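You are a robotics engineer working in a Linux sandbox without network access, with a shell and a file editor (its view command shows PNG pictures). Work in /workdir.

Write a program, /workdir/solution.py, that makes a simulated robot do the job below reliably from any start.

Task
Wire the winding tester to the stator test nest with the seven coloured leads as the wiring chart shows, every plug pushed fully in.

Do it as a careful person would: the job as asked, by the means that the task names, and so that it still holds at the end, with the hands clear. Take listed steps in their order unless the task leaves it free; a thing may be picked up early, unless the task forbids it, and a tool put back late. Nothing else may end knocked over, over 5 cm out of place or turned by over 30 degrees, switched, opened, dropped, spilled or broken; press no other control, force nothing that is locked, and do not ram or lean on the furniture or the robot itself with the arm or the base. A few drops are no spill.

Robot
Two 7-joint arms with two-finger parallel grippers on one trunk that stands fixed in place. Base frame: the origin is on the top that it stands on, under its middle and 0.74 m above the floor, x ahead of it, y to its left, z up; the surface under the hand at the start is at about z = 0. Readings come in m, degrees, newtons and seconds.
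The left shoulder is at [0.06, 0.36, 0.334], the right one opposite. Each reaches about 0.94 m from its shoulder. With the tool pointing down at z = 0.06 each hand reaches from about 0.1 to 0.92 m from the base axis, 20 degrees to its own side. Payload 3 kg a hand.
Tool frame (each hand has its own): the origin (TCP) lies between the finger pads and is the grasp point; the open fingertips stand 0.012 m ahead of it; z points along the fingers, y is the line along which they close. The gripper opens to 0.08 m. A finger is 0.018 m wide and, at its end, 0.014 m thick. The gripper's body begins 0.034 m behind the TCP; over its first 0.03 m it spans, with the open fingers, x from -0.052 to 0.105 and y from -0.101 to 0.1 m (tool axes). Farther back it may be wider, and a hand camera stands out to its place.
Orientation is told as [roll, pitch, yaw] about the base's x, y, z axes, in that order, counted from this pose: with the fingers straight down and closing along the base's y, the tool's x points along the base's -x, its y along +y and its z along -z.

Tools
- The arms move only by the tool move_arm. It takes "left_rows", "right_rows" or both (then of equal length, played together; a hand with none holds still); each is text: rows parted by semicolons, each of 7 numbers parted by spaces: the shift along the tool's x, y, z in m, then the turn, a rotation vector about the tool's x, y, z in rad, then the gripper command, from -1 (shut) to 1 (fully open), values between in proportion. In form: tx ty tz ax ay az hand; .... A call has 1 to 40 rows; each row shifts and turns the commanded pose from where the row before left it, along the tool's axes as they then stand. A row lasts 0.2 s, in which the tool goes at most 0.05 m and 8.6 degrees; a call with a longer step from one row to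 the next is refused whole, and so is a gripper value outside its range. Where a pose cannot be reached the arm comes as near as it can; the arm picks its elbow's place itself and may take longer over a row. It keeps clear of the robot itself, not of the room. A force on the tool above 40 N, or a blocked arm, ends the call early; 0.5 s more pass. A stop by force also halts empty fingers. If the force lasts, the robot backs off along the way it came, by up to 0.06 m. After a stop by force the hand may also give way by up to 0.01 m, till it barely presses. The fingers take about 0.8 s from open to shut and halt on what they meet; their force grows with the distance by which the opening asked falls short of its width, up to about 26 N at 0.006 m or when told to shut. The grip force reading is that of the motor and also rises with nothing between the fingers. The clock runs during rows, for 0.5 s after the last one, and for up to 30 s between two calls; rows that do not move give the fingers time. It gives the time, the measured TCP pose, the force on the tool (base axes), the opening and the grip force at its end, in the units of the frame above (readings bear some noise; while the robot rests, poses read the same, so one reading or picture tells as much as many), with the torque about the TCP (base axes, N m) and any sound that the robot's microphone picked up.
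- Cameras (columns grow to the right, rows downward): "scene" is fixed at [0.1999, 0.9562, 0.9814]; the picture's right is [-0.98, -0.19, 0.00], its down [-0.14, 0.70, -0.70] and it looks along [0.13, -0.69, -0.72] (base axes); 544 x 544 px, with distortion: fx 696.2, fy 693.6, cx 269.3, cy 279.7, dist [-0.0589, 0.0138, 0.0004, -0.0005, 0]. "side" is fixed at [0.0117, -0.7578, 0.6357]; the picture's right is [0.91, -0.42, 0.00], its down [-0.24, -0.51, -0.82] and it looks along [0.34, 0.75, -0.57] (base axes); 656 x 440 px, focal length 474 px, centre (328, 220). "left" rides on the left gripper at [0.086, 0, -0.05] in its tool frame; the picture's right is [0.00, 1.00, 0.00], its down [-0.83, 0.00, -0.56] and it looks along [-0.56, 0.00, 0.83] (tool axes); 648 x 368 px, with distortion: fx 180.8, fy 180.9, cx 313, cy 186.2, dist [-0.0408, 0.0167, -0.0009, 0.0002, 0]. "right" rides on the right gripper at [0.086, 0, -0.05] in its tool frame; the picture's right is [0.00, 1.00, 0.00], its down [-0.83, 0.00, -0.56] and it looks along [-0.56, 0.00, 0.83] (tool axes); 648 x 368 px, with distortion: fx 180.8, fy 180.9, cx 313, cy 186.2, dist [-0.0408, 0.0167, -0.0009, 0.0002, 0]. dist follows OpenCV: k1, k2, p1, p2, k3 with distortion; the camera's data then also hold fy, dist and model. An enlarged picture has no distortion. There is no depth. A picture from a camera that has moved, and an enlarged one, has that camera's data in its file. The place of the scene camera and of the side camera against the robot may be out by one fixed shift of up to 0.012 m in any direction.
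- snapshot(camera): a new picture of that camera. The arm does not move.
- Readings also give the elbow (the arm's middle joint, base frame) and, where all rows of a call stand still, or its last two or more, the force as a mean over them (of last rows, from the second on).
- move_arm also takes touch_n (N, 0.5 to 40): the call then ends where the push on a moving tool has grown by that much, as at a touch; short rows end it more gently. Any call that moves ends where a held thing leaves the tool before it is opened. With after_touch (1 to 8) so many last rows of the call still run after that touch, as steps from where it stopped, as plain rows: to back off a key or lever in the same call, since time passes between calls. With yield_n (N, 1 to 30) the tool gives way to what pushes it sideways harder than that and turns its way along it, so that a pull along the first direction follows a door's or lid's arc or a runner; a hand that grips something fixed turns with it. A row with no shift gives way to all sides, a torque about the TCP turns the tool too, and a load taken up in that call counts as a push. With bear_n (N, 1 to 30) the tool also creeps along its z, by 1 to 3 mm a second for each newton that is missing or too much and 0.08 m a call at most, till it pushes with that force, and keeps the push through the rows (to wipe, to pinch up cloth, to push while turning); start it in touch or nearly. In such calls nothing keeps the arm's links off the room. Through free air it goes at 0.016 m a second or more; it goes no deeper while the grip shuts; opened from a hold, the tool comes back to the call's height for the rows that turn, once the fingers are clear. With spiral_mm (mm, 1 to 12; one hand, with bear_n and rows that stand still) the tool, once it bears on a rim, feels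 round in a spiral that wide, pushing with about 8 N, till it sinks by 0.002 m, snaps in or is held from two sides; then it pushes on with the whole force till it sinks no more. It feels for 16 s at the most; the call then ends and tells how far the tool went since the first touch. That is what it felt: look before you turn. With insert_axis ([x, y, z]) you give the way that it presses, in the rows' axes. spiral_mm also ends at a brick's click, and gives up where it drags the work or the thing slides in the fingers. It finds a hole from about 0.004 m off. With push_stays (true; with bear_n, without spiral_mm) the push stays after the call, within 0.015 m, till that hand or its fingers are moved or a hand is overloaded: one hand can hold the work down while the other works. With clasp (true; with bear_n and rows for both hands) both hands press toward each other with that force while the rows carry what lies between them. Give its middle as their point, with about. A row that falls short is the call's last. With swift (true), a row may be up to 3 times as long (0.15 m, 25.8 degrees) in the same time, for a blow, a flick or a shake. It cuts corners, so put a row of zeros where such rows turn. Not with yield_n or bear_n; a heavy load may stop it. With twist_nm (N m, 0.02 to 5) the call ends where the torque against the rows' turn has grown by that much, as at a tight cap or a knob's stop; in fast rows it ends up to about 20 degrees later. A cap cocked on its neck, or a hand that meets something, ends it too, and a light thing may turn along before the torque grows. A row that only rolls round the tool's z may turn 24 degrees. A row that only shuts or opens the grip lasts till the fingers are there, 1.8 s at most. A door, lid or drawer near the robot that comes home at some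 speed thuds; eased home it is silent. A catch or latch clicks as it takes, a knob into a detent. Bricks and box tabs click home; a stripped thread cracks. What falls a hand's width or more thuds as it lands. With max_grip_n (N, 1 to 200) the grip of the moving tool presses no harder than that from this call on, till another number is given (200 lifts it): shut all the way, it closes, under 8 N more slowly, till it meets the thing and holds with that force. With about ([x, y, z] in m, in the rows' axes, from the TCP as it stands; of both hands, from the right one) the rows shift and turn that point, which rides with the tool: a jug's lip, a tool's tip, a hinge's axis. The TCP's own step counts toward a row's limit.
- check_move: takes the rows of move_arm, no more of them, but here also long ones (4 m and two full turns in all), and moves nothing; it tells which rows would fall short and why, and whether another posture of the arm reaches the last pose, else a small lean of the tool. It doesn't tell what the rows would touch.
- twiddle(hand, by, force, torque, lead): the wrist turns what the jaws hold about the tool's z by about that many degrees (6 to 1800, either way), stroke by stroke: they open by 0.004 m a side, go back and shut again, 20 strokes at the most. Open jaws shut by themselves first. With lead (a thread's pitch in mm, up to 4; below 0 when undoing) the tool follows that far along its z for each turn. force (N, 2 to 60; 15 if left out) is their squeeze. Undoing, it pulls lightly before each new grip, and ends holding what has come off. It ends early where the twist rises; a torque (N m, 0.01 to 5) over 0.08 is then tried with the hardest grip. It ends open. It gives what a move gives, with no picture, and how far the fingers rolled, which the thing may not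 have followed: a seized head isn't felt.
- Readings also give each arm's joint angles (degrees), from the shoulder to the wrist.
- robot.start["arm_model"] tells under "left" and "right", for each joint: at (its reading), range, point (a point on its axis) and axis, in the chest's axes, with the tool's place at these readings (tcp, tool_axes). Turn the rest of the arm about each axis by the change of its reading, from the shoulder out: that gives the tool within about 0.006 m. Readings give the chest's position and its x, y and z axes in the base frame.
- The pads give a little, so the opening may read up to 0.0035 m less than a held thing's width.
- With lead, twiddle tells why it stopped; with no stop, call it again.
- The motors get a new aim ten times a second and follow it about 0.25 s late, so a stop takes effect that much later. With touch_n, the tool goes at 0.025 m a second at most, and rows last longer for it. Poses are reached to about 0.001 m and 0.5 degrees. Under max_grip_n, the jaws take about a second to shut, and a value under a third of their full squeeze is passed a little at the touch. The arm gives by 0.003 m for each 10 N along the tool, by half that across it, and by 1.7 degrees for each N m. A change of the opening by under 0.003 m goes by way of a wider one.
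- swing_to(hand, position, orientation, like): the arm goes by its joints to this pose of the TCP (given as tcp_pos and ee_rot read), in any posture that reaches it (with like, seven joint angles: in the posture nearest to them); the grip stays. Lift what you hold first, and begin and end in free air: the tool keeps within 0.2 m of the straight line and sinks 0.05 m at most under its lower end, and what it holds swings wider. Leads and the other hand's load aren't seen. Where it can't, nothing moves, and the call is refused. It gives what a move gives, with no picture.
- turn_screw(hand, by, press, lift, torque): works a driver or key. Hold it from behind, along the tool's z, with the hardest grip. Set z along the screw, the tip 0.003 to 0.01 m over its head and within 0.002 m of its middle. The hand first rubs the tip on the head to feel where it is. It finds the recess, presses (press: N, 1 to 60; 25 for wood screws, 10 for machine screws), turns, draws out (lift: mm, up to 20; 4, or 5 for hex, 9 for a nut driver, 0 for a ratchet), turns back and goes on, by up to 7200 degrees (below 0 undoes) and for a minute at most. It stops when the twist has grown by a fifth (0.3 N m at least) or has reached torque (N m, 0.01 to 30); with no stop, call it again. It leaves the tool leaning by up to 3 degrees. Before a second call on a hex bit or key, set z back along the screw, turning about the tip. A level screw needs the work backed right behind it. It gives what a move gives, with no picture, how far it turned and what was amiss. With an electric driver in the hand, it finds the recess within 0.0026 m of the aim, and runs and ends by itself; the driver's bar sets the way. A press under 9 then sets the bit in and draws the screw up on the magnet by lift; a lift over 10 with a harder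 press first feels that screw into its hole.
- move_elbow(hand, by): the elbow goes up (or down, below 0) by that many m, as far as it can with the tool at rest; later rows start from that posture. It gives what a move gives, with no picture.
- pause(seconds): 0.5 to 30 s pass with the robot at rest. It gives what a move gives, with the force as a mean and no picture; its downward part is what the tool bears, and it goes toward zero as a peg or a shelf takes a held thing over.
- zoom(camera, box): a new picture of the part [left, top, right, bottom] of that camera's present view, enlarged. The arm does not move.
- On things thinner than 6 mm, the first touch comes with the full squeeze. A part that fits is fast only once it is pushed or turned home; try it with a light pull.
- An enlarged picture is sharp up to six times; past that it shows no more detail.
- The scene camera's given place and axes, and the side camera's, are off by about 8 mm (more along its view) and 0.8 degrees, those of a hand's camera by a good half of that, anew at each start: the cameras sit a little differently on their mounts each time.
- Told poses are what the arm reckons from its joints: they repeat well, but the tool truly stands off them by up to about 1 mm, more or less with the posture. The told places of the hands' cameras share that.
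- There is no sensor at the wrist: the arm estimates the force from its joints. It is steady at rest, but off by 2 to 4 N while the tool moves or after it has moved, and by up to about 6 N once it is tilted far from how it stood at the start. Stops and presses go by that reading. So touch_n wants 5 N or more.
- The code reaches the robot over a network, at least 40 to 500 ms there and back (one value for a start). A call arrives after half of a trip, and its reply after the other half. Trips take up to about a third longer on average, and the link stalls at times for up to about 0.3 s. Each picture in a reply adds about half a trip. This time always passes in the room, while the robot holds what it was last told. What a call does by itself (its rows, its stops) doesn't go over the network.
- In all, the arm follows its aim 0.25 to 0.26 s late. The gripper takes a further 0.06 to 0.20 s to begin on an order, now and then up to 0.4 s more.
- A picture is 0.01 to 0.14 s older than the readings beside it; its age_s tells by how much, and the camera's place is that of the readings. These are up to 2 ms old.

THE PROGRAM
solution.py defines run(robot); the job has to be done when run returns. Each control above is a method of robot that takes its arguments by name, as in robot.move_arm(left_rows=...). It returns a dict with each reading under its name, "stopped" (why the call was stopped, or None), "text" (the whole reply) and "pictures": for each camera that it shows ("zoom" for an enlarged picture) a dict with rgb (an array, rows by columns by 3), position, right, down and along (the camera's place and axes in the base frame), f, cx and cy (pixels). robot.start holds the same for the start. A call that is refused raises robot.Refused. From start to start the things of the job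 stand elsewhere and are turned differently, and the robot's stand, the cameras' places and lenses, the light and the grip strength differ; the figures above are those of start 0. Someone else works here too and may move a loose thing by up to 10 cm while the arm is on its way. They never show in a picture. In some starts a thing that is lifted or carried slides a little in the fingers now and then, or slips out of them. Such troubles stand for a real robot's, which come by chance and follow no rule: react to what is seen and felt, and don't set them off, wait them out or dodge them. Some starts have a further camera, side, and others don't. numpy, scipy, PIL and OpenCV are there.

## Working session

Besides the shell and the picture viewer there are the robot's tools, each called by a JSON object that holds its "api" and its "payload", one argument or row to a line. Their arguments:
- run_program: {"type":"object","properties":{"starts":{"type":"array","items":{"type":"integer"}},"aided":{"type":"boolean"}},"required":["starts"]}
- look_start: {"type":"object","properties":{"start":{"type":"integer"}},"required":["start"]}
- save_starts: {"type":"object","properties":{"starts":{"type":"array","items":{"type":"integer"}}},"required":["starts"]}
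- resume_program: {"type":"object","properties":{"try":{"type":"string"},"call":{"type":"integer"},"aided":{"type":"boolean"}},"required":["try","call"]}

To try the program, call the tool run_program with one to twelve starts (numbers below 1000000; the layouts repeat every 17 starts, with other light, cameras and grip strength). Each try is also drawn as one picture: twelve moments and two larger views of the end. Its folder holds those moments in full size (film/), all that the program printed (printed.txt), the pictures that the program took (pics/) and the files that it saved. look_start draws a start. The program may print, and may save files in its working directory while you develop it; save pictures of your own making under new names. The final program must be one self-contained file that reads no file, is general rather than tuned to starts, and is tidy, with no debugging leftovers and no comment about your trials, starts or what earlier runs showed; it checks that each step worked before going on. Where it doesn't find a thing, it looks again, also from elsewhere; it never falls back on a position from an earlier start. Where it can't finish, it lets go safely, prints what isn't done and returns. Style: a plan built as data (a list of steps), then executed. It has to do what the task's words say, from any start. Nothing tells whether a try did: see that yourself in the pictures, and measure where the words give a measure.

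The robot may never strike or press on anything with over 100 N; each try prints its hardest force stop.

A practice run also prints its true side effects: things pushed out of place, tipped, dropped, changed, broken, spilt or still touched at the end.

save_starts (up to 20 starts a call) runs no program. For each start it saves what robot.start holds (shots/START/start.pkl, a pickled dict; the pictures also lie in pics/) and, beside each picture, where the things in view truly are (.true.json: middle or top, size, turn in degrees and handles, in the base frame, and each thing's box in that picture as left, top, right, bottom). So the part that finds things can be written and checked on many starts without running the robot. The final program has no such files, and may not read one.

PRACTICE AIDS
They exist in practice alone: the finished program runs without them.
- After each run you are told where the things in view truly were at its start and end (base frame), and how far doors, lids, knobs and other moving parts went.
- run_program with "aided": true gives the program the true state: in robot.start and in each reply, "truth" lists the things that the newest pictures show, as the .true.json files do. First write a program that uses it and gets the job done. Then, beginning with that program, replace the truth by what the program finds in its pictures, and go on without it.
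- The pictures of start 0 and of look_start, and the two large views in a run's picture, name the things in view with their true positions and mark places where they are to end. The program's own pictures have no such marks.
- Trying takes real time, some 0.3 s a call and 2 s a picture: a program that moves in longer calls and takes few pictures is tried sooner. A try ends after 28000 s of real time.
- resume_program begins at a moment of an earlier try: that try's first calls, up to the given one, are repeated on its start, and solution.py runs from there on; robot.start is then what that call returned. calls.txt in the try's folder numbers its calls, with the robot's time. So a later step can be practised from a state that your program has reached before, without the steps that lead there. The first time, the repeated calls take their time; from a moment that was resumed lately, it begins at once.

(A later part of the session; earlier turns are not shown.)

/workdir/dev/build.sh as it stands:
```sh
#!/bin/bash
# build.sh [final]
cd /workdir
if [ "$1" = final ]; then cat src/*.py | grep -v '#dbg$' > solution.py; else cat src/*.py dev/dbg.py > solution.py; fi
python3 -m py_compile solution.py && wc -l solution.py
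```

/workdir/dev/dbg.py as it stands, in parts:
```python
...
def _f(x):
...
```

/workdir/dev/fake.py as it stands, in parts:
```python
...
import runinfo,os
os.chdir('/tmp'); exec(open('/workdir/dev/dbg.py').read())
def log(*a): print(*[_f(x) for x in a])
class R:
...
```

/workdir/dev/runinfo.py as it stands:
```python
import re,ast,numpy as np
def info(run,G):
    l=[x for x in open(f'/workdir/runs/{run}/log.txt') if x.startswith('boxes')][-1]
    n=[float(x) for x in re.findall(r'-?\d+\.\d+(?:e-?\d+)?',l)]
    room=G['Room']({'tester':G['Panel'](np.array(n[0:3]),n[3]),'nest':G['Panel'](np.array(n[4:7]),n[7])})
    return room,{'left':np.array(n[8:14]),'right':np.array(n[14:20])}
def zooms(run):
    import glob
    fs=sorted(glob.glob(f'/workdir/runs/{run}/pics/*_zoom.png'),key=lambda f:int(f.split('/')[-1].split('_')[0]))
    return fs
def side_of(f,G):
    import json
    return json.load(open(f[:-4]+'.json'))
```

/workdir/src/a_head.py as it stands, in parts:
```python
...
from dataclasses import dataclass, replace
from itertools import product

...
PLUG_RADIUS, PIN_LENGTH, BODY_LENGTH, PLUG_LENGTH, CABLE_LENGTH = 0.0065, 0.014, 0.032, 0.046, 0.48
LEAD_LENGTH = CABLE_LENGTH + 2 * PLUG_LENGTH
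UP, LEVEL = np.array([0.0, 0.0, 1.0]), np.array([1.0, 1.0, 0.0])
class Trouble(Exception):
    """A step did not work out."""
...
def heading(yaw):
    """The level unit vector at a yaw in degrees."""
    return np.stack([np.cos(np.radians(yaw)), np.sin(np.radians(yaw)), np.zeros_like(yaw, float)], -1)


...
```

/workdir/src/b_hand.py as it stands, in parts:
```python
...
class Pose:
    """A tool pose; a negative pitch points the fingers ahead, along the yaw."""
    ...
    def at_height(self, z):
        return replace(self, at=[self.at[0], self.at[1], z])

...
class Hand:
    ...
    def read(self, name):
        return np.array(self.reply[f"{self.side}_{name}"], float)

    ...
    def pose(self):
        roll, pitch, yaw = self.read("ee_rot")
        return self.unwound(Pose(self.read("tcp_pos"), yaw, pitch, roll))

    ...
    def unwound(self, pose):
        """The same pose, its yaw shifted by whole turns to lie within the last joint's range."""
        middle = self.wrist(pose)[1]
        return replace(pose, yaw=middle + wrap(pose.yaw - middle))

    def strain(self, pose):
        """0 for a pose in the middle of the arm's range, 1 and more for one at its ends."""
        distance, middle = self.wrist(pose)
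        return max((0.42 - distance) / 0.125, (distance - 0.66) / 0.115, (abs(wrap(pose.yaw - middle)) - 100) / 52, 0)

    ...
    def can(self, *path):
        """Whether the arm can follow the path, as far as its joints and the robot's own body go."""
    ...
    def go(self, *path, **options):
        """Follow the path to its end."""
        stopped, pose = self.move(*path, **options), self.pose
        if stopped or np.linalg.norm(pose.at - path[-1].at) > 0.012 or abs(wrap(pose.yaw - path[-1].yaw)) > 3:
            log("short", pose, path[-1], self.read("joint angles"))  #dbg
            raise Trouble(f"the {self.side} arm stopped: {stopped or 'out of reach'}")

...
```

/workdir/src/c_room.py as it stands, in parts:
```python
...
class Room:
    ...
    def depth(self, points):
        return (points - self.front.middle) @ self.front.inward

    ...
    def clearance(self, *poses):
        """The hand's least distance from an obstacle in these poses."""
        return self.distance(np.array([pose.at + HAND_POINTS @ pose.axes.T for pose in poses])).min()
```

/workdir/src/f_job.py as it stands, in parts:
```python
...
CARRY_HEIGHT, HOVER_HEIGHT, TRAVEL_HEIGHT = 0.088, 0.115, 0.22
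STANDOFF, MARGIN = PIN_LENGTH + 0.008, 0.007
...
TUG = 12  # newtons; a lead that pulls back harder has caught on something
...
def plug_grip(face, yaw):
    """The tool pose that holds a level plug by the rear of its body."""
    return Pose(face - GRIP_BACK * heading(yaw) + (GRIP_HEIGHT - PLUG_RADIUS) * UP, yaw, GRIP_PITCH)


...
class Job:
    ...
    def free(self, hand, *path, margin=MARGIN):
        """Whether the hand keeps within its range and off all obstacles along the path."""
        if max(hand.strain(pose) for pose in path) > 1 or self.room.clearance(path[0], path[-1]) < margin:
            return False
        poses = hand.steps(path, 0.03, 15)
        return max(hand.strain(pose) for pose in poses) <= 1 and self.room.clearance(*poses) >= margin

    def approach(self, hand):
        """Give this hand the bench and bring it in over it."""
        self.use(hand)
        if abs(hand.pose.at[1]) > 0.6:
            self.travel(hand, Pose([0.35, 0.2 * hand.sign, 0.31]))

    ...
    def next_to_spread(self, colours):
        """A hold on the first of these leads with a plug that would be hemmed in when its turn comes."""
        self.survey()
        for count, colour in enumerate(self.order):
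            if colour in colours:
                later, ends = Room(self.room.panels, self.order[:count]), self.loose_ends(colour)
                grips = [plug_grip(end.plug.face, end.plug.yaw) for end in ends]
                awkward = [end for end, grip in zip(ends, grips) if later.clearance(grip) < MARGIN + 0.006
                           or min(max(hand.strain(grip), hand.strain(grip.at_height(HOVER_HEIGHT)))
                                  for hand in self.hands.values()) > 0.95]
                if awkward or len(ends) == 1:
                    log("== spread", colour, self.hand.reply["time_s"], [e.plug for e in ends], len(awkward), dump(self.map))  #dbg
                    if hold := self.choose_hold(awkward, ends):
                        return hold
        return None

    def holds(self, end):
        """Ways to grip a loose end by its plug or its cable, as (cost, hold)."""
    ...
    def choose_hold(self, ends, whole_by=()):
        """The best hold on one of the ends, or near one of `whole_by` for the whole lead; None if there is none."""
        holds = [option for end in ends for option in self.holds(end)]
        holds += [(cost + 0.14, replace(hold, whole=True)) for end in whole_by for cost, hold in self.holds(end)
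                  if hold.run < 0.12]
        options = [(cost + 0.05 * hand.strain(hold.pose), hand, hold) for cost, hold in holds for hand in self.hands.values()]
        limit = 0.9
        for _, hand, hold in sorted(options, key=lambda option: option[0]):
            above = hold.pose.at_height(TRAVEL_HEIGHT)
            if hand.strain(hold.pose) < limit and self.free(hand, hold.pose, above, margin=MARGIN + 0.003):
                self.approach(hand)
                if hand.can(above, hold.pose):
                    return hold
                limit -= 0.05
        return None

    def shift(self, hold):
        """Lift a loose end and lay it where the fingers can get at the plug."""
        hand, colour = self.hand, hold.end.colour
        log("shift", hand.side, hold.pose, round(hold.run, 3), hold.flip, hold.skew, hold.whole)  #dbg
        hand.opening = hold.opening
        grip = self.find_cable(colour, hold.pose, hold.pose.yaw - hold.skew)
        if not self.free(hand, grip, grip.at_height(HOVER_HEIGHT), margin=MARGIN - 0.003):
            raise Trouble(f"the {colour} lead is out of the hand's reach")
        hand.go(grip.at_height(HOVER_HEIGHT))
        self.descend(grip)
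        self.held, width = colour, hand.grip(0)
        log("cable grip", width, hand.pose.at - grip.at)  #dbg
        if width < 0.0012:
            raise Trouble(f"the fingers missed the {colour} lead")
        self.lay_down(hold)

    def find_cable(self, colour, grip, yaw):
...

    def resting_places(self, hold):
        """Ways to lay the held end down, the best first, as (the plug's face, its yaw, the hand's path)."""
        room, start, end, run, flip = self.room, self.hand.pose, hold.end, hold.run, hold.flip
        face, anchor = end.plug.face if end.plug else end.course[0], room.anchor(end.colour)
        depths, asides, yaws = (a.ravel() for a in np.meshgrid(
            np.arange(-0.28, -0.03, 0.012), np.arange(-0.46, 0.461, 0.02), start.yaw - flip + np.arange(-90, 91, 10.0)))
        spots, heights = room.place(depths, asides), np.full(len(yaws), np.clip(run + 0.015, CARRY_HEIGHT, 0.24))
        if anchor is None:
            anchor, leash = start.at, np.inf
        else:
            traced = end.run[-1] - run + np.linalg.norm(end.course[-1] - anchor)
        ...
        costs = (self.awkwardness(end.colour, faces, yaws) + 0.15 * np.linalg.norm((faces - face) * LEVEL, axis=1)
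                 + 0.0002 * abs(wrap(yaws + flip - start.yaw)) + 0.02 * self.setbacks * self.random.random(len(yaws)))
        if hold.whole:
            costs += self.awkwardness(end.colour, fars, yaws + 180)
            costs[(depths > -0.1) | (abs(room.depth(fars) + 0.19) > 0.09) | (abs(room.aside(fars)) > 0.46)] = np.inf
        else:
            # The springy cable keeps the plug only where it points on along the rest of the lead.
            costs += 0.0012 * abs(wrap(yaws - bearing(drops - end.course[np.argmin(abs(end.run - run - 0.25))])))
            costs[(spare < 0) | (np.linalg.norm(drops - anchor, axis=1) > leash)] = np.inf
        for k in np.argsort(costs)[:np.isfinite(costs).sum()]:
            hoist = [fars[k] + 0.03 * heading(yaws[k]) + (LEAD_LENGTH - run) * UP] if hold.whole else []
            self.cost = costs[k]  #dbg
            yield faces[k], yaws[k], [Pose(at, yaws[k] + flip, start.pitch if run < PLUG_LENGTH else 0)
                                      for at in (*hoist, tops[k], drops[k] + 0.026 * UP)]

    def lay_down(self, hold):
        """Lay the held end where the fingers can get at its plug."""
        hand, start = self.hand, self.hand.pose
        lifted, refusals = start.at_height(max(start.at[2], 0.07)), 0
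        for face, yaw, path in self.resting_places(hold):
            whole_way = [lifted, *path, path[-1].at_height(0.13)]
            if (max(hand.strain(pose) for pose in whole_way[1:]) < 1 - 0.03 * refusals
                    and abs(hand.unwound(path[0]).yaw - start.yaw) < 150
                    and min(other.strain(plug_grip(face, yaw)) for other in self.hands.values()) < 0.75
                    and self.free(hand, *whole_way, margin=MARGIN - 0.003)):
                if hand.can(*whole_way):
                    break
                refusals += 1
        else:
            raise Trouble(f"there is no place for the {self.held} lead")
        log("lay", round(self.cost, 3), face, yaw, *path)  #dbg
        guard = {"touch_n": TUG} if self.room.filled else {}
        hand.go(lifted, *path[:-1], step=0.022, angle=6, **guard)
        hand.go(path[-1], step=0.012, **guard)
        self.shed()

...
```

```bash
cd /workdir; python3 - <<'E'
s=open('dev/fake.py').read()
s=s.replace("os.chdir('/tmp'); exec(open('/workdir/dev/dbg.py').read())\ndef log(*a): print(*[_f(x) for x in a])","import off\nos.chdir('/tmp'); exec(open('/workdir/dev/dbg.py').read(),off.__dict__)\ndef log(*a): print(*[off._f(x) for x in a])\noff.log=log")
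open('dev/fake.py','w').write(s)
E
python3 dev/fake.py 2>&1 | sed "s/[][']//g" | cut -c1-230
```

```text
order blue, orange, yellow, black, green, red, white map_001.jpg
== spread blue 0.0 Plug(0.4081, -0.3789 y-80.9 s0.99), Plug(0.341, 0.1692 y117.2 s0.99) 2 map_002.jpg
  hold right Pose(0.4059, -0.3651, 0.0132 y-80.9 p0.0 r0.0) 0.014 0 0 False
lay 0.033 0.347, -0.4899, 0.0 -100.887 Pose(0.3496, -0.4761, 0.088 y-100.9 p0.0 r0.0) Pose(0.3496, -0.4761, 0.026 y-100.9 p0.0 r0.0)
== spread orange 0.0 Plug(0.3506, -0.1897 y-95.0 s1.00), Plug(0.4052, 0.3749 y89.5 s0.97) 1 map_003.jpg
  hold left Pose(0.3543, -0.1279, 0.0132 y-37.0 p0.0 r0.0) 0.062 0 52 False
lay 0.05 0.2397, -0.2096, 0.0 -117.0169 Pose(0.2578, -0.174, 0.088 y-117.0 p0.0 r0.0) Pose(0.2678, -0.1544, 0.026 y-117.0 p0.0 r0.0)
== spread black 0.0 Plug(0.3053, 0.2934 y89.9 s0.99), Plug(0.3088, -0.2763 y-91.2 s0.96) 1 map_004.jpg
  hold right Pose(0.3053, 0.2794, 0.0152 y89.9 p-16.0 r0.0) 0.014 0 0 True
lay 0.016 0.3129, 0.2902, 0.0 79.8667 Pose(0.221, -0.2236, 0.558 y79.9 p-16.0 r0.0) Pose(0.3104, 0.2764, 0.088 y79.9 p-16.0 r0.0) Pose(0.3104, 0.2764, 0.026 y79.9 p-16.0 r0.0)
== spread green 0.0 Plug(0.1585, 0.1479 y107.5 s0.99), Plug(0.2945, -0.4016 y-80.3 s0.99) 1 map_005.jpg
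  hold right Pose(0.1764, 0.0885, 0.0132 y101.5 p0.0 r0.0) 0.062 0 0 False
lay 0.02 0.1685, 0.1506, 0.0 111.5101 Pose(0.1832, 0.1134, 0.088 y111.5 p0.0 r0.0) Pose(0.1913, 0.0929, 0.026 y111.5 p0.0 r0.0)
== spread red 0.0 Plug(0.244, 0.2439 y86.3 s1.00), Plug(0.1896, -0.3218 y-98.2 s1.00) 1 map_006.jpg
  hold left Pose(0.1984, -0.2605, 0.0132 y-126.2 p0.0 r0.0) 0.062 0 -28 False
lay 0.018 0.1796, -0.2494, 0.0 -96.1993 Pose(0.1839, -0.2097, 0.088 y-96.2 p0.0 r0.0) Pose(0.1863, -0.1878, 0.026 y-96.2 p0.0 r0.0)
== spread white 0.0 Plug(0.1909, 0.3151 y78.5 s0.99), Plug(0.0805, -0.2516 y-100.6 s0.52) 2 map_007.jpg
  hold right Pose(0.1785, 0.2543, 0.0152 y106.5 p-16.0 r0.0) 0.062 0 28 False
lay 0.039 0.1688, 0.2506, 0.0 96.4991 Pose(0.1733, 0.2108, 0.088 y96.5 p0.0 r0.0) Pose(0.1758, 0.189, 0.026 y96.5 p0.0 r0.0)
t 5.134046792984009
order yellow, orange, blue, black, green, red, white map_008.jpg
== spread yellow 0.0 Plug(0.4302, -0.3334 y-88.6 s0.97), Plug(0.42, 0.2401 y91.0 s0.96) 2 map_009.jpg
  hold right Pose(0.4299, -0.3194, 0.0152 y91.4 p-16.0 r0.0) 0.014 180 0 False
lay 0.042 0.3474, -0.3808, 0.0 -88.5573 Pose(0.3471, -0.3668, 0.088 y91.4 p-16.0 r0.0) Pose(0.3471, -0.3668, 0.026 y91.4 p-16.0 r0.0)
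== spread orange 0.0 Plug(0.3474, -0.1628 y-107.9 s0.99), Plug(0.3908, 0.4077 y85.4 s0.99) 1 map_010.jpg
  hold left Pose(0.3897, 0.3938, 0.0132 y85.4 p0.0 r0.0) 0.014 0 0 True
there is no place for the orange lead
== spread blue 0.0 Plug(0.3756, -0.286 y-83.4 s1.00), Plug(0.3318, 0.2843 y94.2 s1.00) 2 map_011.jpg
  hold right Pose(0.3334, 0.2623, 0.0132 y94.2 p0.0 r0.0) 0.022 0 0 False
lay 0.023 0.3117, 0.2992, 0.0 104.162 Pose(0.3171, 0.2779, 0.088 y104.2 p0.0 r0.0) Pose(0.3171, 0.2779, 0.026 y104.2 p0.0 r0.0)
== spread black 0.0 Plug(0.3024, 0.3816 y88.3 s1.00), Plug(0.2912, -0.1899 y-92.5 s0.99) 1 map_012.jpg
  hold left Pose(0.2918, -0.1759, 0.0132 y-92.5 p0.0 r0.0) 0.014 0 0 False
lay 0.025 0.2035, -0.1607, 0.0 -112.4874 Pose(0.2089, -0.1478, 0.088 y-112.5 p0.0 r0.0) Pose(0.2089, -0.1478, 0.026 y-112.5 p0.0 r0.0)
== spread green 0.0 Plug(0.2657, -0.3272 y-90.7 s1.00), Plug(0.266, 0.2444 y90.5 s0.99) 1 map_013.jpg
  hold left Pose(0.2664, -0.2652, 0.0132 y-90.7 p0.0 r0.0) 0.062 0 0 False
lay 0.018 0.3115, -0.3408, 0.0 -90.6685 Pose(0.3119, -0.3008, 0.088 y-90.7 p0.0 r0.0) Pose(0.3122, -0.2788, 0.026 y-90.7 p0.0 r0.0)
== spread red 0.0 Plug(0.2525, -0.2264 y-91.2 s1.00), Plug(0.2545, 0.3461 y89.0 s1.00) 1 map_014.jpg
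  hold right Pose(0.2533, 0.2761, 0.0152 y89.0 p-16.0 r0.0) 0.07 0 0 False
lay 0.031 0.1797, 0.2593, 0.0 109.032 Pose(0.1928, 0.2215, 0.088 y109.0 p0.0 r0.0) Pose(0.2025, 0.1931, 0.026 y109.0 p0.0 r0.0)
== spread white 0.0 Plug(0.1415, -0.2199 y-96.6 s0.99), Plug(0.1935, 0.3491 y85.0 s0.99) 1 map_015.jpg
  hold right Pose(0.186, 0.2634, 0.0152 y113.0 p-16.0 r0.0) 0.086 0 28 False
lay 0.025 0.1917, 0.2193, 0.0 83.0009 Pose(0.1868, 0.1796, 0.101 y83.0 p0.0 r0.0) Pose(0.1812, 0.1339, 0.026 y83.0 p0.0 r0.0)
t 4.826303005218506
order blue, orange, yellow, black, green, red, white map_016.jpg
== spread blue 0.0 Plug(0.3718, -0.3231 y-91.2 s0.99), Plug(0.401, 0.2474 y86.8 s0.99) 2 map_017.jpg
  hold left Pose(0.3722, -0.3011, 0.0132 y-91.2 p0.0 r0.0) 0.022 0 0 False
lay 0.05 0.3122, -0.3797, 0.0 -91.1796 Pose(0.3127, -0.3577, 0.088 y-91.2 p0.0 r0.0) Pose(0.3127, -0.3577, 0.026 y-91.2 p0.0 r0.0)
== spread orange 0.0 Plug(0.353, -0.2354 y-90.6 s1.00), Plug(0.3575, 0.3368 y89.7 s1.00) 2 map_018.jpg
  hold right Pose(0.3574, 0.3228, 0.0152 y89.7 p-16.0 r0.0) 0.014 0 0 False
lay 0.02 0.3473, 0.3404, 0.0 89.6976 Pose(0.3472, 0.3264, 0.088 y89.7 p-16.0 r0.0) Pose(0.3472, 0.3264, 0.026 y89.7 p-16.0 r0.0)
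== spread black 0.0 Plug(0.301, -0.2206 y-89.7 s1.00), Plug(0.2854, 0.3494 y91.3 s1.00) 1 map_019.jpg
  hold left Pose(0.301, -0.2066, 0.0132 y-89.7 p0.0 r0.0) 0.014 0 0 False
lay 0.03 0.3122, -0.3797, 0.0 -89.6565 Pose(0.3121, -0.3657, 0.088 y-89.7 p0.0 r0.0) Pose(0.3121, -0.3657, 0.026 y-89.7 p0.0 r0.0)
== spread green 0.0 Plug(0.2573, -0.3294 y-91.7 s1.00), Plug(0.2631, 0.2408 y90.1 s1.00) 1 map_020.jpg
  hold left Pose(0.2591, -0.2674, 0.0132 y-91.7 p0.0 r0.0) 0.062 0 0 False
lay 0.022 0.3122, -0.3997, 0.0 -81.6514 Pose(0.3064, -0.3601, 0.088 y-81.7 p0.0 r0.0) Pose(0.3032, -0.3383, 0.026 y-81.7 p0.0 r0.0)
== spread red 0.0 Plug(0.2308, -0.2454 y-92.4 s1.00), Plug(0.2422, 0.3257 y88.0 s1.00) 1 map_021.jpg
  hold right Pose(0.2417, 0.2638, 0.0152 y94.0 p-16.0 r0.0) 0.062 0 0 False
lay 0.027 0.1794, 0.2601, 0.0 103.9701 Pose(0.189, 0.2213, 0.088 y104.0 p0.0 r0.0) Pose(0.1943, 0.2, 0.026 y104.0 p0.0 r0.0)
== spread white 0.0 Plug(0.2071, 0.3334 y88.3 s0.99), Plug(0.1911, -0.2362 y-93.4 s0.99) 1 map_022.jpg
  hold right Pose(0.2053, 0.2714, 0.0152 y116.3 p-16.0 r0.0) 0.062 0 28 False
lay 0.019 0.1794, 0.2401, 0.0 96.2609 Pose(0.1837, 0.2004, 0.088 y96.3 p0.0 r0.0) Pose(0.1861, 0.1785, 0.026 y96.3 p0.0 r0.0)
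t 4.6518964767456055
order black, blue, green, orange, yellow, red, white map_023.jpg
== spread black 0.0 Plug(0.4155, 0.3617 y90.0 s0.98), Plug(0.4203, -0.2087 y-94.0 s0.60) 1 map_024.jpg
  hold left Pose(0.4155, 0.3477, 0.0132 y90.0 p0.0 r0.0) 0.014 0 0 True
there is no place for the black lead
== spread blue 0.0 Plug(0.3797, 0.2492 y91.5 s0.99), Plug(0.4426, -0.3182 y-79.9 s0.99) 2 map_025.jpg
  hold right Pose(0.3815, 0.1792, 0.0152 y26.5 p-16.0 r0.0) 0.07 0 -65 False
lay 0.052 0.2883, 0.2996, 0.0 106.4519 Pose(0.2997, 0.2612, 0.088 y106.5 p0.0 r0.0) Pose(0.3081, 0.2325, 0.026 y106.5 p0.0 r0.0)
== spread green 0.0 Plug(0.3644, -0.4027 y-95.0 s0.99), Plug(0.4394, 0.1622 y87.5 s0.98) 1 map_026.jpg
  hold right Pose(0.3664, -0.3808, 0.0132 y-95.0 p0.0 r0.0) 0.022 0 0 True
there is no place for the green lead
== spread orange 0.0 Plug(0.3648, -0.207 y-89.5 s0.99), Plug(0.3557, 0.3647 y90.2 s0.98) 1 map_027.jpg
  hold left Pose(0.3643, -0.145, 0.0152 y-34.5 p-16.0 r0.0) 0.062 0 52 False
lay 0.045 0.1924, -0.2804, 0.0 -114.5467 Pose(0.209, -0.244, 0.088 y-114.5 p0.0 r0.0) Pose(0.2181, -0.224, 0.026 y-114.5 p0.0 r0.0)
== spread yellow 0.0 Plug(0.2086, 0.2741 y119.5 s1.00), Plug(0.3018, -0.2835 y-85.4 s0.99) 1 map_028.jpg
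  hold left Pose(0.3, -0.2616, 0.0132 y-85.4 p0.0 r0.0) 0.022 0 0 False
lay 0.02 0.2164, -0.2604, 0.0 -105.4087 Pose(0.2222, -0.2392, 0.088 y-105.4 p0.0 r0.0) Pose(0.2222, -0.2392, 0.026 y-105.4 p0.0 r0.0)
== spread red 0.0 Plug(0.2054, -0.1675 y-117.7 s1.00), Plug(0.2731, 0.3941 y87.6 s0.99) 1 map_029.jpg
  hold right Pose(0.2716, 0.3162, 0.0152 y93.6 p-16.0 r0.0) 0.078 0 0 False
lay 0.023 0.3123, 0.3996, 0.0 73.6278 Pose(0.301, 0.3612, 0.093 y73.6 p0.0 r0.0) Pose(0.2903, 0.3248, 0.026 y73.6 p0.0 r0.0)
t 4.8385608196258545
```

```bash
cd /workdir; python3 - <<'E'
def sub(f,a,b,n=1):
    s=open(f).read(); assert s.count(a)>=1,(f,a); open(f,'w').write(s.replace(a,b,n))
def span(f,a,b,new):
    s=open(f).read(); i=s.index(a); j=s.index(b,i); open(f,'w').write(s[:i]+new+s[j:])
F='src/f_job.py'
span(F,'                grips = [plug_grip(end.plug.face','                if awkward or len(ends) == 1:','''                awkward = [end for end in ends if later.depth(end.plug.face) > -0.165
                           and later.clearance(plug_grip(end.plug.face, end.plug.yaw)) < MARGIN + 0.004]
''')
sub(F,'''        holds += [(cost + 0.14, replace(hold, whole=True)) for end in whole_by for cost, hold in self.holds(end)
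                  if hold.run < 0.12]''','''        holds += [(cost + (0.14 if len(ends) == 1 else -0.03), replace(hold, whole=True))
                  for end in whole_by for cost, hold in self.holds(end) if hold.run < 0.12]''')
span(F,'        limit = 0.9\n','    def shift(','''        limit, placeless = 0.9, set()
        for _, hand, hold in sorted(options, key=lambda option: option[0]):
            above = hold.pose.at_height(TRAVEL_HEIGHT)
            kind = (hand.side, id(hold.end), hold.flip, hold.whole, round(hold.run / 0.06))
            if (kind not in placeless and hand.strain(hold.pose) < limit
                    and self.free(hand, hold.pose, above, margin=MARGIN + 0.003)):
                if not any(self.resting_places(hand, hold)):
                    placeless.add(kind)
                    continue
                self.approach(hand)
                if hand.can(above, hold.pose):
                    return hold
                limit -= 0.05
        return None

''')
sub(F,'''        self.lay_down(hold)
''','''        self.lay_down(replace(hold, pose=hand.pose))
''')
sub(F,'''    def resting_places(self, hold):
        """Ways to lay the held end down, the best first, as (the plug's face, its yaw, the hand's path)."""
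        room, start, end, run, flip = self.room, self.hand.pose, hold.end, hold.run, hold.flip''','''    def resting_places(self, hand, hold):
        """The hand's paths that lay a held end where the fingers can get at its plug, the best first."""
        room, start, end, run, flip = self.room, hold.pose, hold.end, hold.run, hold.flip''')
span(F,'''            costs[(spare < 0) | (np.linalg.norm(drops''','''        guard = {"touch_n": TUG} if self.room.filled''','''            costs += 0.5 * np.maximum(np.linalg.norm(faces - end.course[-1], axis=1) - end.run[-1], 0)
            costs[(spare < 0) | (np.linalg.norm(drops - anchor, axis=1) > leash)] = np.inf
        for k in np.argsort(costs)[:min(np.isfinite(costs).sum(), 3000)]:
            hoist = [fars[k] + 0.03 * heading(yaws[k]) + (LEAD_LENGTH - run) * UP] if hold.whole else []
            path = [start.at_height(max(start.at[2], 0.07)),
                    *(Pose(at, yaws[k] + flip, start.pitch if run < PLUG_LENGTH else 0)
                      for at in (*hoist, tops[k], drops[k] + 0.026 * UP, drops[k] + 0.13 * UP))]
            if (max(hand.strain(pose) for pose in path[1:]) < 0.95 and abs(hand.unwound(path[1]).yaw - hand.unwound(start).yaw) < 150
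                    and min(other.strain(plug_grip(faces[k], yaws[k])) for other in self.hands.values()) < 0.75
                    and self.room.clearance(*path[1:]) > MARGIN and self.free(hand, *path, margin=MARGIN - 0.004)):
                self.chosen = round(costs[k], 3), faces[k], yaws[k]  #dbg
                yield path

    def lay_down(self, hold):
        hand = self.hand
        path = next((path for path in islice(self.resting_places(hand, hold), 0, 200, 1) if hand.can(*path)), None)
        if not path:
            raise Trouble(f"there is no place for the {self.held} lead")
        log("lay", *self.chosen, *path[1:-1])  #dbg
''')
sub(F,'''        hand.go(lifted, *path[:-1], step=0.022, angle=6, **guard)
        hand.go(path[-1], step=0.012, **guard)''','''        hand.go(*path[:-2], step=0.022, angle=6, **guard)
        hand.go(path[-2], step=0.012, **guard)''')
sub(F,'islice(self.resting_places(hand, hold), 0, 200, 1)','islice(self.resting_places(hand, hold), 100)')
sub('src/a_head.py','from itertools import product','from itertools import islice, product')
E
python3 dev/fake.py 2>&1 | sed "s/[][']//g" | cut -c1-200
```

```text
order blue, orange, yellow, black, green, red, white map_001.jpg
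== spread blue 0.0 Plug(0.4081, -0.3789 y-80.9 s0.99), Plug(0.341, 0.1692 y117.2 s0.99) 2 map_002.jpg
  hold right Pose(0.4059, -0.3651, 0.0132 y-80.9 p0.0 r0.0) 0.014 0 0 False
lay 0.076 0.371, -0.4699, 0.0 -90.887 Pose(0.3712, -0.4559, 0.088 y-90.9 p0.0 r0.0) Pose(0.3712, -0.4559, 0.026 y-90.9 p0.0 r0.0)
== spread orange 0.0 Plug(0.3506, -0.1897 y-95.0 s1.00), Plug(0.4052, 0.3749 y89.5 s0.97) 1 map_003.jpg
  hold left Pose(0.3543, -0.1279, 0.0132 y-37.0 p0.0 r0.0) 0.062 0 52 False
lay 0.057 0.2398, -0.1696, 0.0 -117.0169 Pose(0.2579, -0.134, 0.088 y-117.0 p0.0 r0.0) Pose(0.2679, -0.1144, 0.026 y-117.0 p0.0 r0.0)
== spread black 0.0 Plug(0.3053, 0.2934 y89.9 s0.99), Plug(0.3088, -0.2763 y-91.2 s0.96) 1 map_004.jpg
  hold right Pose(0.3053, 0.2794, 0.0152 y89.9 p-16.0 r0.0) 0.014 0 0 True
lay 0.016 0.3129, 0.2902, 0.0 79.8667 Pose(0.221, -0.2236, 0.558 y79.9 p-16.0 r0.0) Pose(0.3104, 0.2764, 0.088 y79.9 p-16.0 r0.0) Pose(0.3104, 0.2764, 0.026 y79.9 p-16.0 r0.0)
t 5.3932225704193115
order yellow, orange, blue, black, green, red, white map_005.jpg
== spread yellow 0.0 Plug(0.4302, -0.3334 y-88.6 s0.97), Plug(0.42, 0.2401 y91.0 s0.96) 2 map_006.jpg
  hold right Pose(0.4299, -0.3194, 0.0152 y91.4 p-16.0 r0.0) 0.014 180 0 False
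lay 0.069 0.3714, -0.3608, 0.0 -78.5573 Pose(0.3687, -0.3471, 0.088 y101.4 p-16.0 r0.0) Pose(0.3687, -0.3471, 0.026 y101.4 p-16.0 r0.0)
== spread orange 0.0 Plug(0.3474, -0.1628 y-107.9 s0.99), Plug(0.3908, 0.4077 y85.4 s0.99) 1 map_007.jpg
  hold right Pose(0.3858, 0.3459, 0.0152 y85.4 p-16.0 r0.0) 0.062 0 0 True
lay 0.066 0.1797, 0.1593, 0.0 105.4183 Pose(0.3185, -0.3439, 0.51 y105.4 p0.0 r0.0) Pose(0.1903, 0.1207, 0.088 y105.4 p0.0 r0.0) Pose(0.1962, 0.0995, 0.026 y105.4 p0.0 r0.0)
== spread blue 0.0 Plug(0.3756, -0.286 y-83.4 s1.00), Plug(0.3318, 0.2843 y94.2 s1.00) 2 map_008.jpg
  hold right Pose(0.3334, 0.2623, 0.0132 y94.2 p0.0 r0.0) 0.022 0 0 True
lay 0.043 0.1917, 0.1393, 0.0 104.162 Pose(0.3194, -0.3669, 0.55 y104.2 p0.0 r0.0) Pose(0.197, 0.1179, 0.088 y104.2 p0.0 r0.0) Pose(0.197, 0.1179, 0.026 y104.2 p0.0 r0.0)
== spread black 0.0 Plug(0.3024, 0.3816 y88.3 s1.00), Plug(0.2912, -0.1899 y-92.5 s0.99) 1 map_009.jpg
  hold left Pose(0.2918, -0.1759, 0.0132 y-92.5 p0.0 r0.0) 0.014 0 0 False
lay 0.025 0.2035, -0.1607, 0.0 -112.4874 Pose(0.2089, -0.1478, 0.088 y-112.5 p0.0 r0.0) Pose(0.2089, -0.1478, 0.026 y-112.5 p0.0 r0.0)
t 6.977889060974121
order blue, orange, yellow, black, green, red, white map_010.jpg
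== spread blue 0.0 Plug(0.3718, -0.3231 y-91.2 s0.99), Plug(0.401, 0.2474 y86.8 s0.99) 2 map_011.jpg
  hold left Pose(0.3722, -0.3011, 0.0132 y-91.2 p0.0 r0.0) 0.022 0 0 True
lay 0.06 0.3122, -0.3797, 0.0 -81.1796 Pose(0.2322, 0.1361, 0.55 y-81.2 p0.0 r0.0) Pose(0.3088, -0.3579, 0.088 y-81.2 p0.0 r0.0) Pose(0.3088, -0.3579, 0.026 y-81.2 p0.0 r0.0)
== spread orange 0.0 Plug(0.353, -0.2354 y-90.6 s1.00), Plug(0.3575, 0.3368 y89.7 s1.00) 2 map_012.jpg
  hold right Pose(0.3574, 0.3228, 0.0152 y89.7 p-16.0 r0.0) 0.014 0 0 True
lay 0.044 0.3352, 0.4004, 0.0 79.6976 Pose(0.2418, -0.1132, 0.558 y79.7 p-16.0 r0.0) Pose(0.3327, 0.3866, 0.088 y79.7 p-16.0 r0.0) Pose(0.3327, 0.3866, 0.026 y79.7 p-16.0 r0.0)
== spread black 0.0 Plug(0.301, -0.2206 y-89.7 s1.00), Plug(0.2854, 0.3494 y91.3 s1.00) 1 map_013.jpg
  hold left Pose(0.301, -0.2066, 0.0132 y-89.7 p0.0 r0.0) 0.014 0 0 False
lay 0.041 0.1799, -0.1599, 0.0 -119.6565 Pose(0.1868, -0.1477, 0.088 y-119.7 p0.0 r0.0) Pose(0.1868, -0.1477, 0.026 y-119.7 p0.0 r0.0)
t 4.4398033618927
order black, blue, green, orange, yellow, red, white map_014.jpg
== spread black 0.0 Plug(0.4155, 0.3617 y90.0 s0.98), Plug(0.4203, -0.2087 y-94.0 s0.60) 1 map_015.jpg
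  hold right Pose(0.4155, 0.3397, 0.0152 y90.0 p-16.0 r0.0) 0.022 0 0 True
lay 0.133 0.2163, 0.0996, 0.0 100.0289 Pose(0.3072, -0.4144, 0.55 y100.0 p-16.0 r0.0) Pose(0.2202, 0.0779, 0.088 y100.0 p-16.0 r0.0) Pose(0.2202, 0.0779, 0.026 y100.0 p-16.0 r0.0)
== spread blue 0.0 Plug(0.3797, 0.2492 y91.5 s0.99), Plug(0.4426, -0.3182 y-79.9 s0.99) 2 map_016.jpg
  hold right Pose(0.3815, 0.1792, 0.0152 y26.5 p-16.0 r0.0) 0.07 0 -65 True
lay 0.094 0.2283, 0.0996, 0.0 96.4519 Pose(0.287, -0.4191, 0.502 y96.5 p0.0 r0.0) Pose(0.2328, 0.0598, 0.088 y96.5 p0.0 r0.0) Pose(0.2362, 0.03, 0.026 y96.5 p0.0 r0.0)
== spread green 0.0 Plug(0.3644, -0.4027 y-95.0 s0.99), Plug(0.4394, 0.1622 y87.5 s0.98) 1 map_017.jpg
  hold left Pose(0.3698, -0.3409, 0.0152 y-95.0 p-16.0 r0.0) 0.062 0 0 True
lay 0.12 0.2404, -0.2404, 0.0 -95.0022 Pose(0.2859, 0.2796, 0.51 y-95.0 p0.0 r0.0) Pose(0.2439, -0.2006, 0.088 y-95.0 p0.0 r0.0) Pose(0.2458, -0.1787, 0.026 y-95.0 p0.0 r0.0)
== spread orange 0.0 Plug(0.3648, -0.207 y-89.5 s0.99), Plug(0.3557, 0.3647 y90.2 s0.98) 1 map_018.jpg
  hold left Pose(0.3643, -0.145, 0.0152 y-34.5 p-16.0 r0.0) 0.062 0 52 False
lay 0.072 0.2044, -0.2404, 0.0 -114.5467 Pose(0.221, -0.204, 0.088 y-114.5 p0.0 r0.0) Pose(0.2301, -0.184, 0.026 y-114.5 p0.0 r0.0)
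== spread yellow 0.0 Plug(0.2086, 0.2741 y119.5 s1.00), Plug(0.3018, -0.2835 y-85.4 s0.99) 1 map_019.jpg
  hold left Pose(0.3, -0.2616, 0.0132 y-85.4 p0.0 r0.0) 0.022 0 0 False
lay 0.02 0.2164, -0.2604, 0.0 -105.4087 Pose(0.2222, -0.2392, 0.088 y-105.4 p0.0 r0.0) Pose(0.2222, -0.2392, 0.026 y-105.4 p0.0 r0.0)
t 7.353147745132446
```

```bash
cd /workdir; dev/build.sh
```

```text
1346 solution.py
```

{"api": "run_program", "payload": {
  "starts": [1,6,5,10,11,13],
  "aided": true
}}

```text
start 1: the program ran to its end; ended at 1131 s after 604 calls; force stops 0; side effects: none; picture: runs/011_start1/film.png
truly, at the start (base frame, m): white test lead middle [0.167, 0.065, 0.003]; white plug middle [0.192, 0.334, 0.006], turned 168.0 degrees; white plug middle [0.143, -0.204, 0.006], turned 130.0 degrees; red test lead middle [0.254, 0.06, 0.003]; red plug middle [0.254, 0.33, 0.006], turned 39.0 degrees; red plug middle [0.253, -0.21, 0.006], turned 140.0 degrees; green test lead middle [0.265, -0.04, 0.003]; green plug middle [0.266, 0.23, 0.006], turned 176.0 degrees; green plug middle [0.266, -0.31, 0.006], turned 166.0 degrees; black test lead middle [0.296, 0.095, 0.003]; black plug middle [0.301, 0.366, 0.006], turned 173.0 degrees; black plug middle [0.292, -0.174, 0.006], turned 132.0 degrees; yellow test lead middle [0.424, -0.045, 0.003]; yellow plug middle [0.419, 0.225, 0.006], turned 177.0 degrees; yellow plug middle [0.43, -0.315, 0.006], turned 175.0 degrees; orange test lead middle [0.376, 0.121, 0.003]
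truly, at the end (base frame, m): white test lead middle [0.318, -0.04, 0.028]; white plug middle [0.433, 0.14, 0.045], turned 93.0 degrees; white plug middle [0.433, -0.204, 0.045], turned -119.0 degrees; red test lead middle [0.306, 0.094, 0.021]; red plug middle [0.433, 0.236, 0.045], turned 90.0 degrees; red plug middle [0.433, -0.044, 0.045], turned 105.0 degrees; green test lead middle [0.311, -0.041, 0.023]; green plug middle [0.433, 0.044, 0.045], turned 71.0 degrees; green plug middle [0.433, -0.14, 0.045], turned -90.0 degrees; black test lead middle [0.332, -0.043, 0.025]; black plug middle [0.433, 0.108, 0.045], turned -84.0 degrees; black plug middle [0.433, -0.236, 0.045], turned -154.0 degrees; yellow test lead middle [0.318, 0.042, 0.018]; yellow plug middle [0.433, 0.204, 0.045], turned -89.0 degrees; yellow plug middle [0.433, -0.076, 0.045], turned -105.0 degrees; orange test lead middle [0.315, -0.027, 0.022]
All seven leads are in, every plug fully.

start 6: the program ran to its end; ended at 1579 s after 829 calls; force stops 0; side effects: none; picture: runs/011_start6/film.png
truly, at the start (base frame, m): white test lead middle [0.24, -0.115, 0.003]; white plug middle [0.179, 0.148, 0.006], turned 169.0 degrees; white plug middle [0.301, -0.378, 0.006], turned 171.0 degrees; red test lead middle [0.259, 0.109, 0.003]; red plug middle [0.273, 0.378, 0.006], turned 45.0 degrees; red plug middle [0.212, -0.153, 0.007], turned -116.0 degrees; green test lead middle [0.399, -0.118, 0.004]; green plug middle [0.439, 0.149, 0.007], turned -160.0 degrees; green plug middle [0.365, -0.386, 0.006], turned 14.0 degrees; black test lead middle [0.419, 0.077, 0.003]; black plug middle [0.416, 0.347, 0.006], turned 163.0 degrees; black plug middle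 [0.421, -0.193, 0.007], turned -100.0 degrees; yellow test lead middle [0.279, 0.002, 0.003]; yellow plug middle [0.217, 0.261, 0.007], turned -141.0 degrees; yellow plug middle [0.3, -0.267, 0.006], turned 89.0 degrees; orange test lead middle [0.359, 0.079, 0.003]
truly, at the end (base frame, m): white test lead middle [0.337, -0.028, 0.035]; white plug middle [0.433, 0.14, 0.045], turned -129.0 degrees; white plug middle [0.433, -0.204, 0.045], turned -91.0 degrees; red test lead middle [0.311, 0.086, 0.018]; red plug middle [0.433, 0.236, 0.045], turned 1.0 degrees; red plug middle [0.433, -0.044, 0.045], turned -112.0 degrees; green test lead middle [0.339, -0.079, 0.021]; green plug middle [0.433, 0.044, 0.045], turned 71.0 degrees; green plug middle [0.433, -0.14, 0.045], turned 6.0 degrees; black test lead middle [0.339, -0.052, 0.02]; black plug middle [0.433, 0.108, 0.045], turned 89.0 degrees; black plug middle [0.433, -0.236, 0.045], turned 91.0 degrees; yellow test lead middle [0.335, 0.019, 0.027]; yellow plug middle [0.433, 0.204, 0.045], turned -90.0 degrees; yellow plug middle [0.433, -0.076, 0.045], turned -89.0 degrees; orange test lead middle [0.319, -0.007, 0.022]
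All seven leads are in, every plug fully.

start 5: the program ran to its end; ended at 13913 s after 8645 calls; force stops 0; side effects: none; picture: runs/011_start5/film.png
truly, at the start (base frame, m): white test lead middle [0.18, -0.281, 0.003]; white plug middle [0.221, -0.016, 0.006], turned -52.0 degrees; white plug middle [0.18, -0.55, 0.006], turned 180.0 degrees; red test lead middle [0.175, -0.06, 0.003]; red plug middle [0.115, 0.203, 0.006], turned 79.0 degrees; red plug middle [0.24, -0.323, 0.006], turned 130.0 degrees; green test lead middle [0.378, -0.314, 0.003]; green plug middle [0.413, -0.046, 0.006], turned 101.0 degrees; green plug middle [0.346, -0.582, 0.006], turned 4.0 degrees; black test lead middle [0.26, -0.16, 0.003]; black plug middle [0.211, 0.106, 0.006], turned -167.0 degrees; black plug middle [0.307, -0.425, 0.006], turned 48.0 degrees; yellow test lead middle [0.35, -0.101, 0.003]; yellow plug middle [0.29, 0.163, 0.006], turned -173.0 degrees; yellow plug middle [0.427, -0.359, 0.006], turned -167.0 degrees; orange test lead middle [0.362, -0.108, 0.004]
truly, at the end (base frame, m): white test lead middle [0.296, -0.03, 0.019]; white plug middle [0.433, -0.06, 0.045], turned 86.0 degrees; white plug middle [0.306, 0.179, 0.007], turned 137.0 degrees; red test lead middle [0.31, -0.117, 0.028]; red plug middle [0.433, 0.036, 0.045], turned -91.0 degrees; red plug middle [0.433, -0.244, 0.045], turned -79.0 degrees; green test lead middle [0.328, -0.19, 0.023]; green plug middle [0.433, -0.156, 0.045], turned -89.0 degrees; green plug middle [0.433, -0.34, 0.045], turned 90.0 degrees; black test lead middle [0.311, 0.69, -0.038]; black plug middle [0.295, 0.829, 0.007], turned 50.0 degrees; black plug middle [0.302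, 0.741, 0.007], turned 12.0 degrees; yellow test lead middle [0.314, -0.124, 0.018]; yellow plug middle [0.433, 0.004, 0.045], turned 90.0 degrees; yellow plug middle [0.433, -0.276, 0.045], turned -100.0 degrees; orange test lead middle [0.253, -0.072, 0.017]
Not done: the orange lead does not come to lie where its plug can be gripped.
Not done: the black lead is not in view.
Not done: the white lead does not come to lie where its plug can be gripped.
Not done: the white lead is not in socket U2 of the nest.
Not done: the black lead is not in socket E of the tester.
Not done: the black lead is not in socket V2 of the nest.
Not done: the orange lead is not in socket W2 of the nest.

start 10: the program ran to its end; ended at 2836 s after 1953 calls; force stops 4, the hardest at 62 N; side effects: none; picture: runs/011_start10/film.png
truly, at the start (base frame, m): white test lead middle [0.197, 0.156, 0.003]; white plug middle [0.182, 0.425, 0.006], turned 174.0 degrees; white plug middle [0.213, -0.114, 0.006], turned 119.0 degrees; red test lead middle [0.239, 0.133, 0.005]; red plug middle [0.256, 0.4, 0.006], turned 169.0 degrees; red plug middle [0.277, -0.133, 0.006], turned 11.0 degrees; green test lead middle [0.25, 0.057, 0.004]; green plug middle [0.269, 0.327, 0.006], turned 180.0 degrees; green plug middle [0.241, -0.211, 0.006], turned 5.0 degrees; black test lead middle [0.435, 0.206, 0.003]; black plug middle [0.449, 0.476, 0.006], turned 171.0 degrees; black plug middle [0.421, -0.063, 0.006], turned 130.0 degrees; yellow test lead middle [0.317, 0.04, 0.003]; yellow plug middle [0.329, 0.31, 0.006], turned 174.0 degrees; yellow plug middle [0.307, -0.23, 0.006], turned 171.0 degrees; orange test lead middle [0.366, 0.159, 0.003]
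truly, at the end (base frame, m): white test lead middle [0.333, 0.091, 0.038]; white plug middle [0.433, 0.24, 0.045], turned -52.0 degrees; white plug middle [0.433, -0.104, 0.045], turned 124.0 degrees; red test lead middle [0.313, 0.217, 0.023]; red plug middle [0.433, 0.336, 0.045], turned 90.0 degrees; red plug middle [0.433, 0.056, 0.045], turned 42.0 degrees; green test lead middle [0.329, 0.104, 0.034]; green plug middle [0.433, 0.144, 0.045], turned 28.0 degrees; green plug middle [0.433, -0.04, 0.045], turned -165.0 degrees; black test lead middle [0.337, 0.05, 0.033]; black plug middle [0.433, 0.208, 0.045], turned -90.0 degrees; black plug middle [0.433, -0.136, 0.045], turned -90.0 degrees; yellow test lead middle [0.315, 0.136, 0.022]; yellow plug middle [0.433, 0.304, 0.045], turned -89.0 degrees; yellow plug middle [0.433, 0.024, 0.045], turned 112.0 degrees; orange test lead middle [0.331, 0.065, 0.027]
All seven leads are in, every plug fully.

start 11: the program ran to its end; ended at 1853 s after 885 calls; force stops 0; side effects: none; picture: runs/011_start11/film.png
truly, at the start (base frame, m): white test lead middle [0.17, -0.069, 0.003]; white plug middle [0.165, 0.201, 0.006], turned 177.0 degrees; white plug middle [0.182, -0.337, 0.006], turned -177.0 degrees; red test lead middle [0.213, 0.054, 0.002]; red plug middle [0.244, 0.322, 0.006], turned 93.0 degrees; red plug middle [0.174, -0.213, 0.007], turned 84.0 degrees; green test lead middle [0.39, -0.22, 0.003]; green plug middle [0.434, 0.045, 0.007], turned -105.0 degrees; green plug middle [0.376, -0.485, 0.006], turned 96.0 degrees; black test lead middle [0.286, -0.067, 0.003]; black plug middle [0.292, 0.203, 0.006], turned -179.0 degrees; black plug middle [0.287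, -0.336, 0.006], turned -164.0 degrees; yellow test lead middle [0.411, -0.058, 0.003]; yellow plug middle [0.422, 0.207, 0.006], turned 152.0 degrees; yellow plug middle [0.423, -0.327, 0.006], turned 155.0 degrees; orange test lead middle [0.32, 0.006, 0.004]
truly, at the end (base frame, m): white test lead middle [0.319, -0.128, 0.028]; white plug middle [0.433, 0.04, 0.045], turned 28.0 degrees; white plug middle [0.433, -0.304, 0.045], turned -76.0 degrees; red test lead middle [0.306, 0.004, 0.024]; red plug middle [0.433, 0.136, 0.045], turned -128.0 degrees; red plug middle [0.433, -0.144, 0.045], turned -72.0 degrees; green test lead middle [0.299, -0.161, 0.015]; green plug middle [0.433, -0.056, 0.045], turned -89.0 degrees; green plug middle [0.433, -0.24, 0.045], turned -78.0 degrees; black test lead middle [0.324, -0.16, 0.017]; black plug middle [0.433, 0.008, 0.045], turned 85.0 degrees; black plug middle [0.433, -0.336, 0.045], turned -91.0 degrees; yellow test lead middle [0.358, -0.05, 0.025]; yellow plug middle [0.433, 0.104, 0.045], turned -90.0 degrees; yellow plug middle [0.433, -0.176, 0.045], turned -89.0 degrees; orange test lead middle [0.312, -0.142, 0.02]
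All seven leads are in, every plug fully.

start 13: the program ran to its end; ended at 7144 s after 4367 calls; force stops 0; side effects: none; picture: runs/011_start13/film.png
truly, at the start (base frame, m): white test lead middle [0.184, 0.151, 0.003]; white plug middle [0.196, 0.421, 0.006], turned 170.0 degrees; white plug middle [0.171, -0.118, 0.006], turned 133.0 degrees; red test lead middle [0.234, 0.233, 0.003]; red plug middle [0.278, 0.499, 0.006], turned 30.0 degrees; red plug middle [0.189, -0.034, 0.006], turned 130.0 degrees; green test lead middle [0.274, 0.056, 0.003]; green plug middle [0.269, 0.326, 0.006], turned 177.0 degrees; green plug middle [0.281, -0.214, 0.006], turned 168.0 degrees; black test lead middle [0.431, 0.019, 0.003]; black plug middle [0.421, 0.289, 0.006], turned 175.0 degrees; black plug middle [0.441, -0.251, 0.006], turned 117.0 degrees; yellow test lead middle [0.325, 0.12, 0.003]; yellow plug middle [0.324, 0.389, 0.006], turned 177.0 degrees; yellow plug middle [0.327, -0.151, 0.006], turned 174.0 degrees; orange test lead middle [0.407, 0.201, 0.003]
truly, at the end (base frame, m): white test lead middle [0.32, 0.059, 0.031]; white plug middle [0.433, 0.24, 0.045], turned -87.0 degrees; white plug middle [0.433, -0.104, 0.045], turned 102.0 degrees; red test lead middle [0.288, -0.02, 0.023]; red plug middle [0.202, -0.243, 0.008], turned 163.0 degrees; red plug middle [0.433, 0.056, 0.045], turned -106.0 degrees; green test lead middle [0.308, 0.058, 0.02]; green plug middle [0.433, 0.144, 0.045], turned -52.0 degrees; green plug middle [0.433, -0.04, 0.045], turned -157.0 degrees; black test lead middle [0.328, 0.027, 0.019]; black plug middle [0.433, 0.208, 0.045], turned 78.0 degrees; black plug middle [0.433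, -0.136, 0.045], turned 90.0 degrees; yellow test lead middle [0.31, 0.153, 0.019]; yellow plug middle [0.433, 0.304, 0.045], turned -90.0 degrees; yellow plug middle [0.433, 0.024, 0.045], turned -105.0 degrees; orange test lead middle [0.308, 0.034, 0.021]
Not done: the red lead does not come to lie where its plug can be gripped.
Not done: the red lead is not in socket A of the tester.
```

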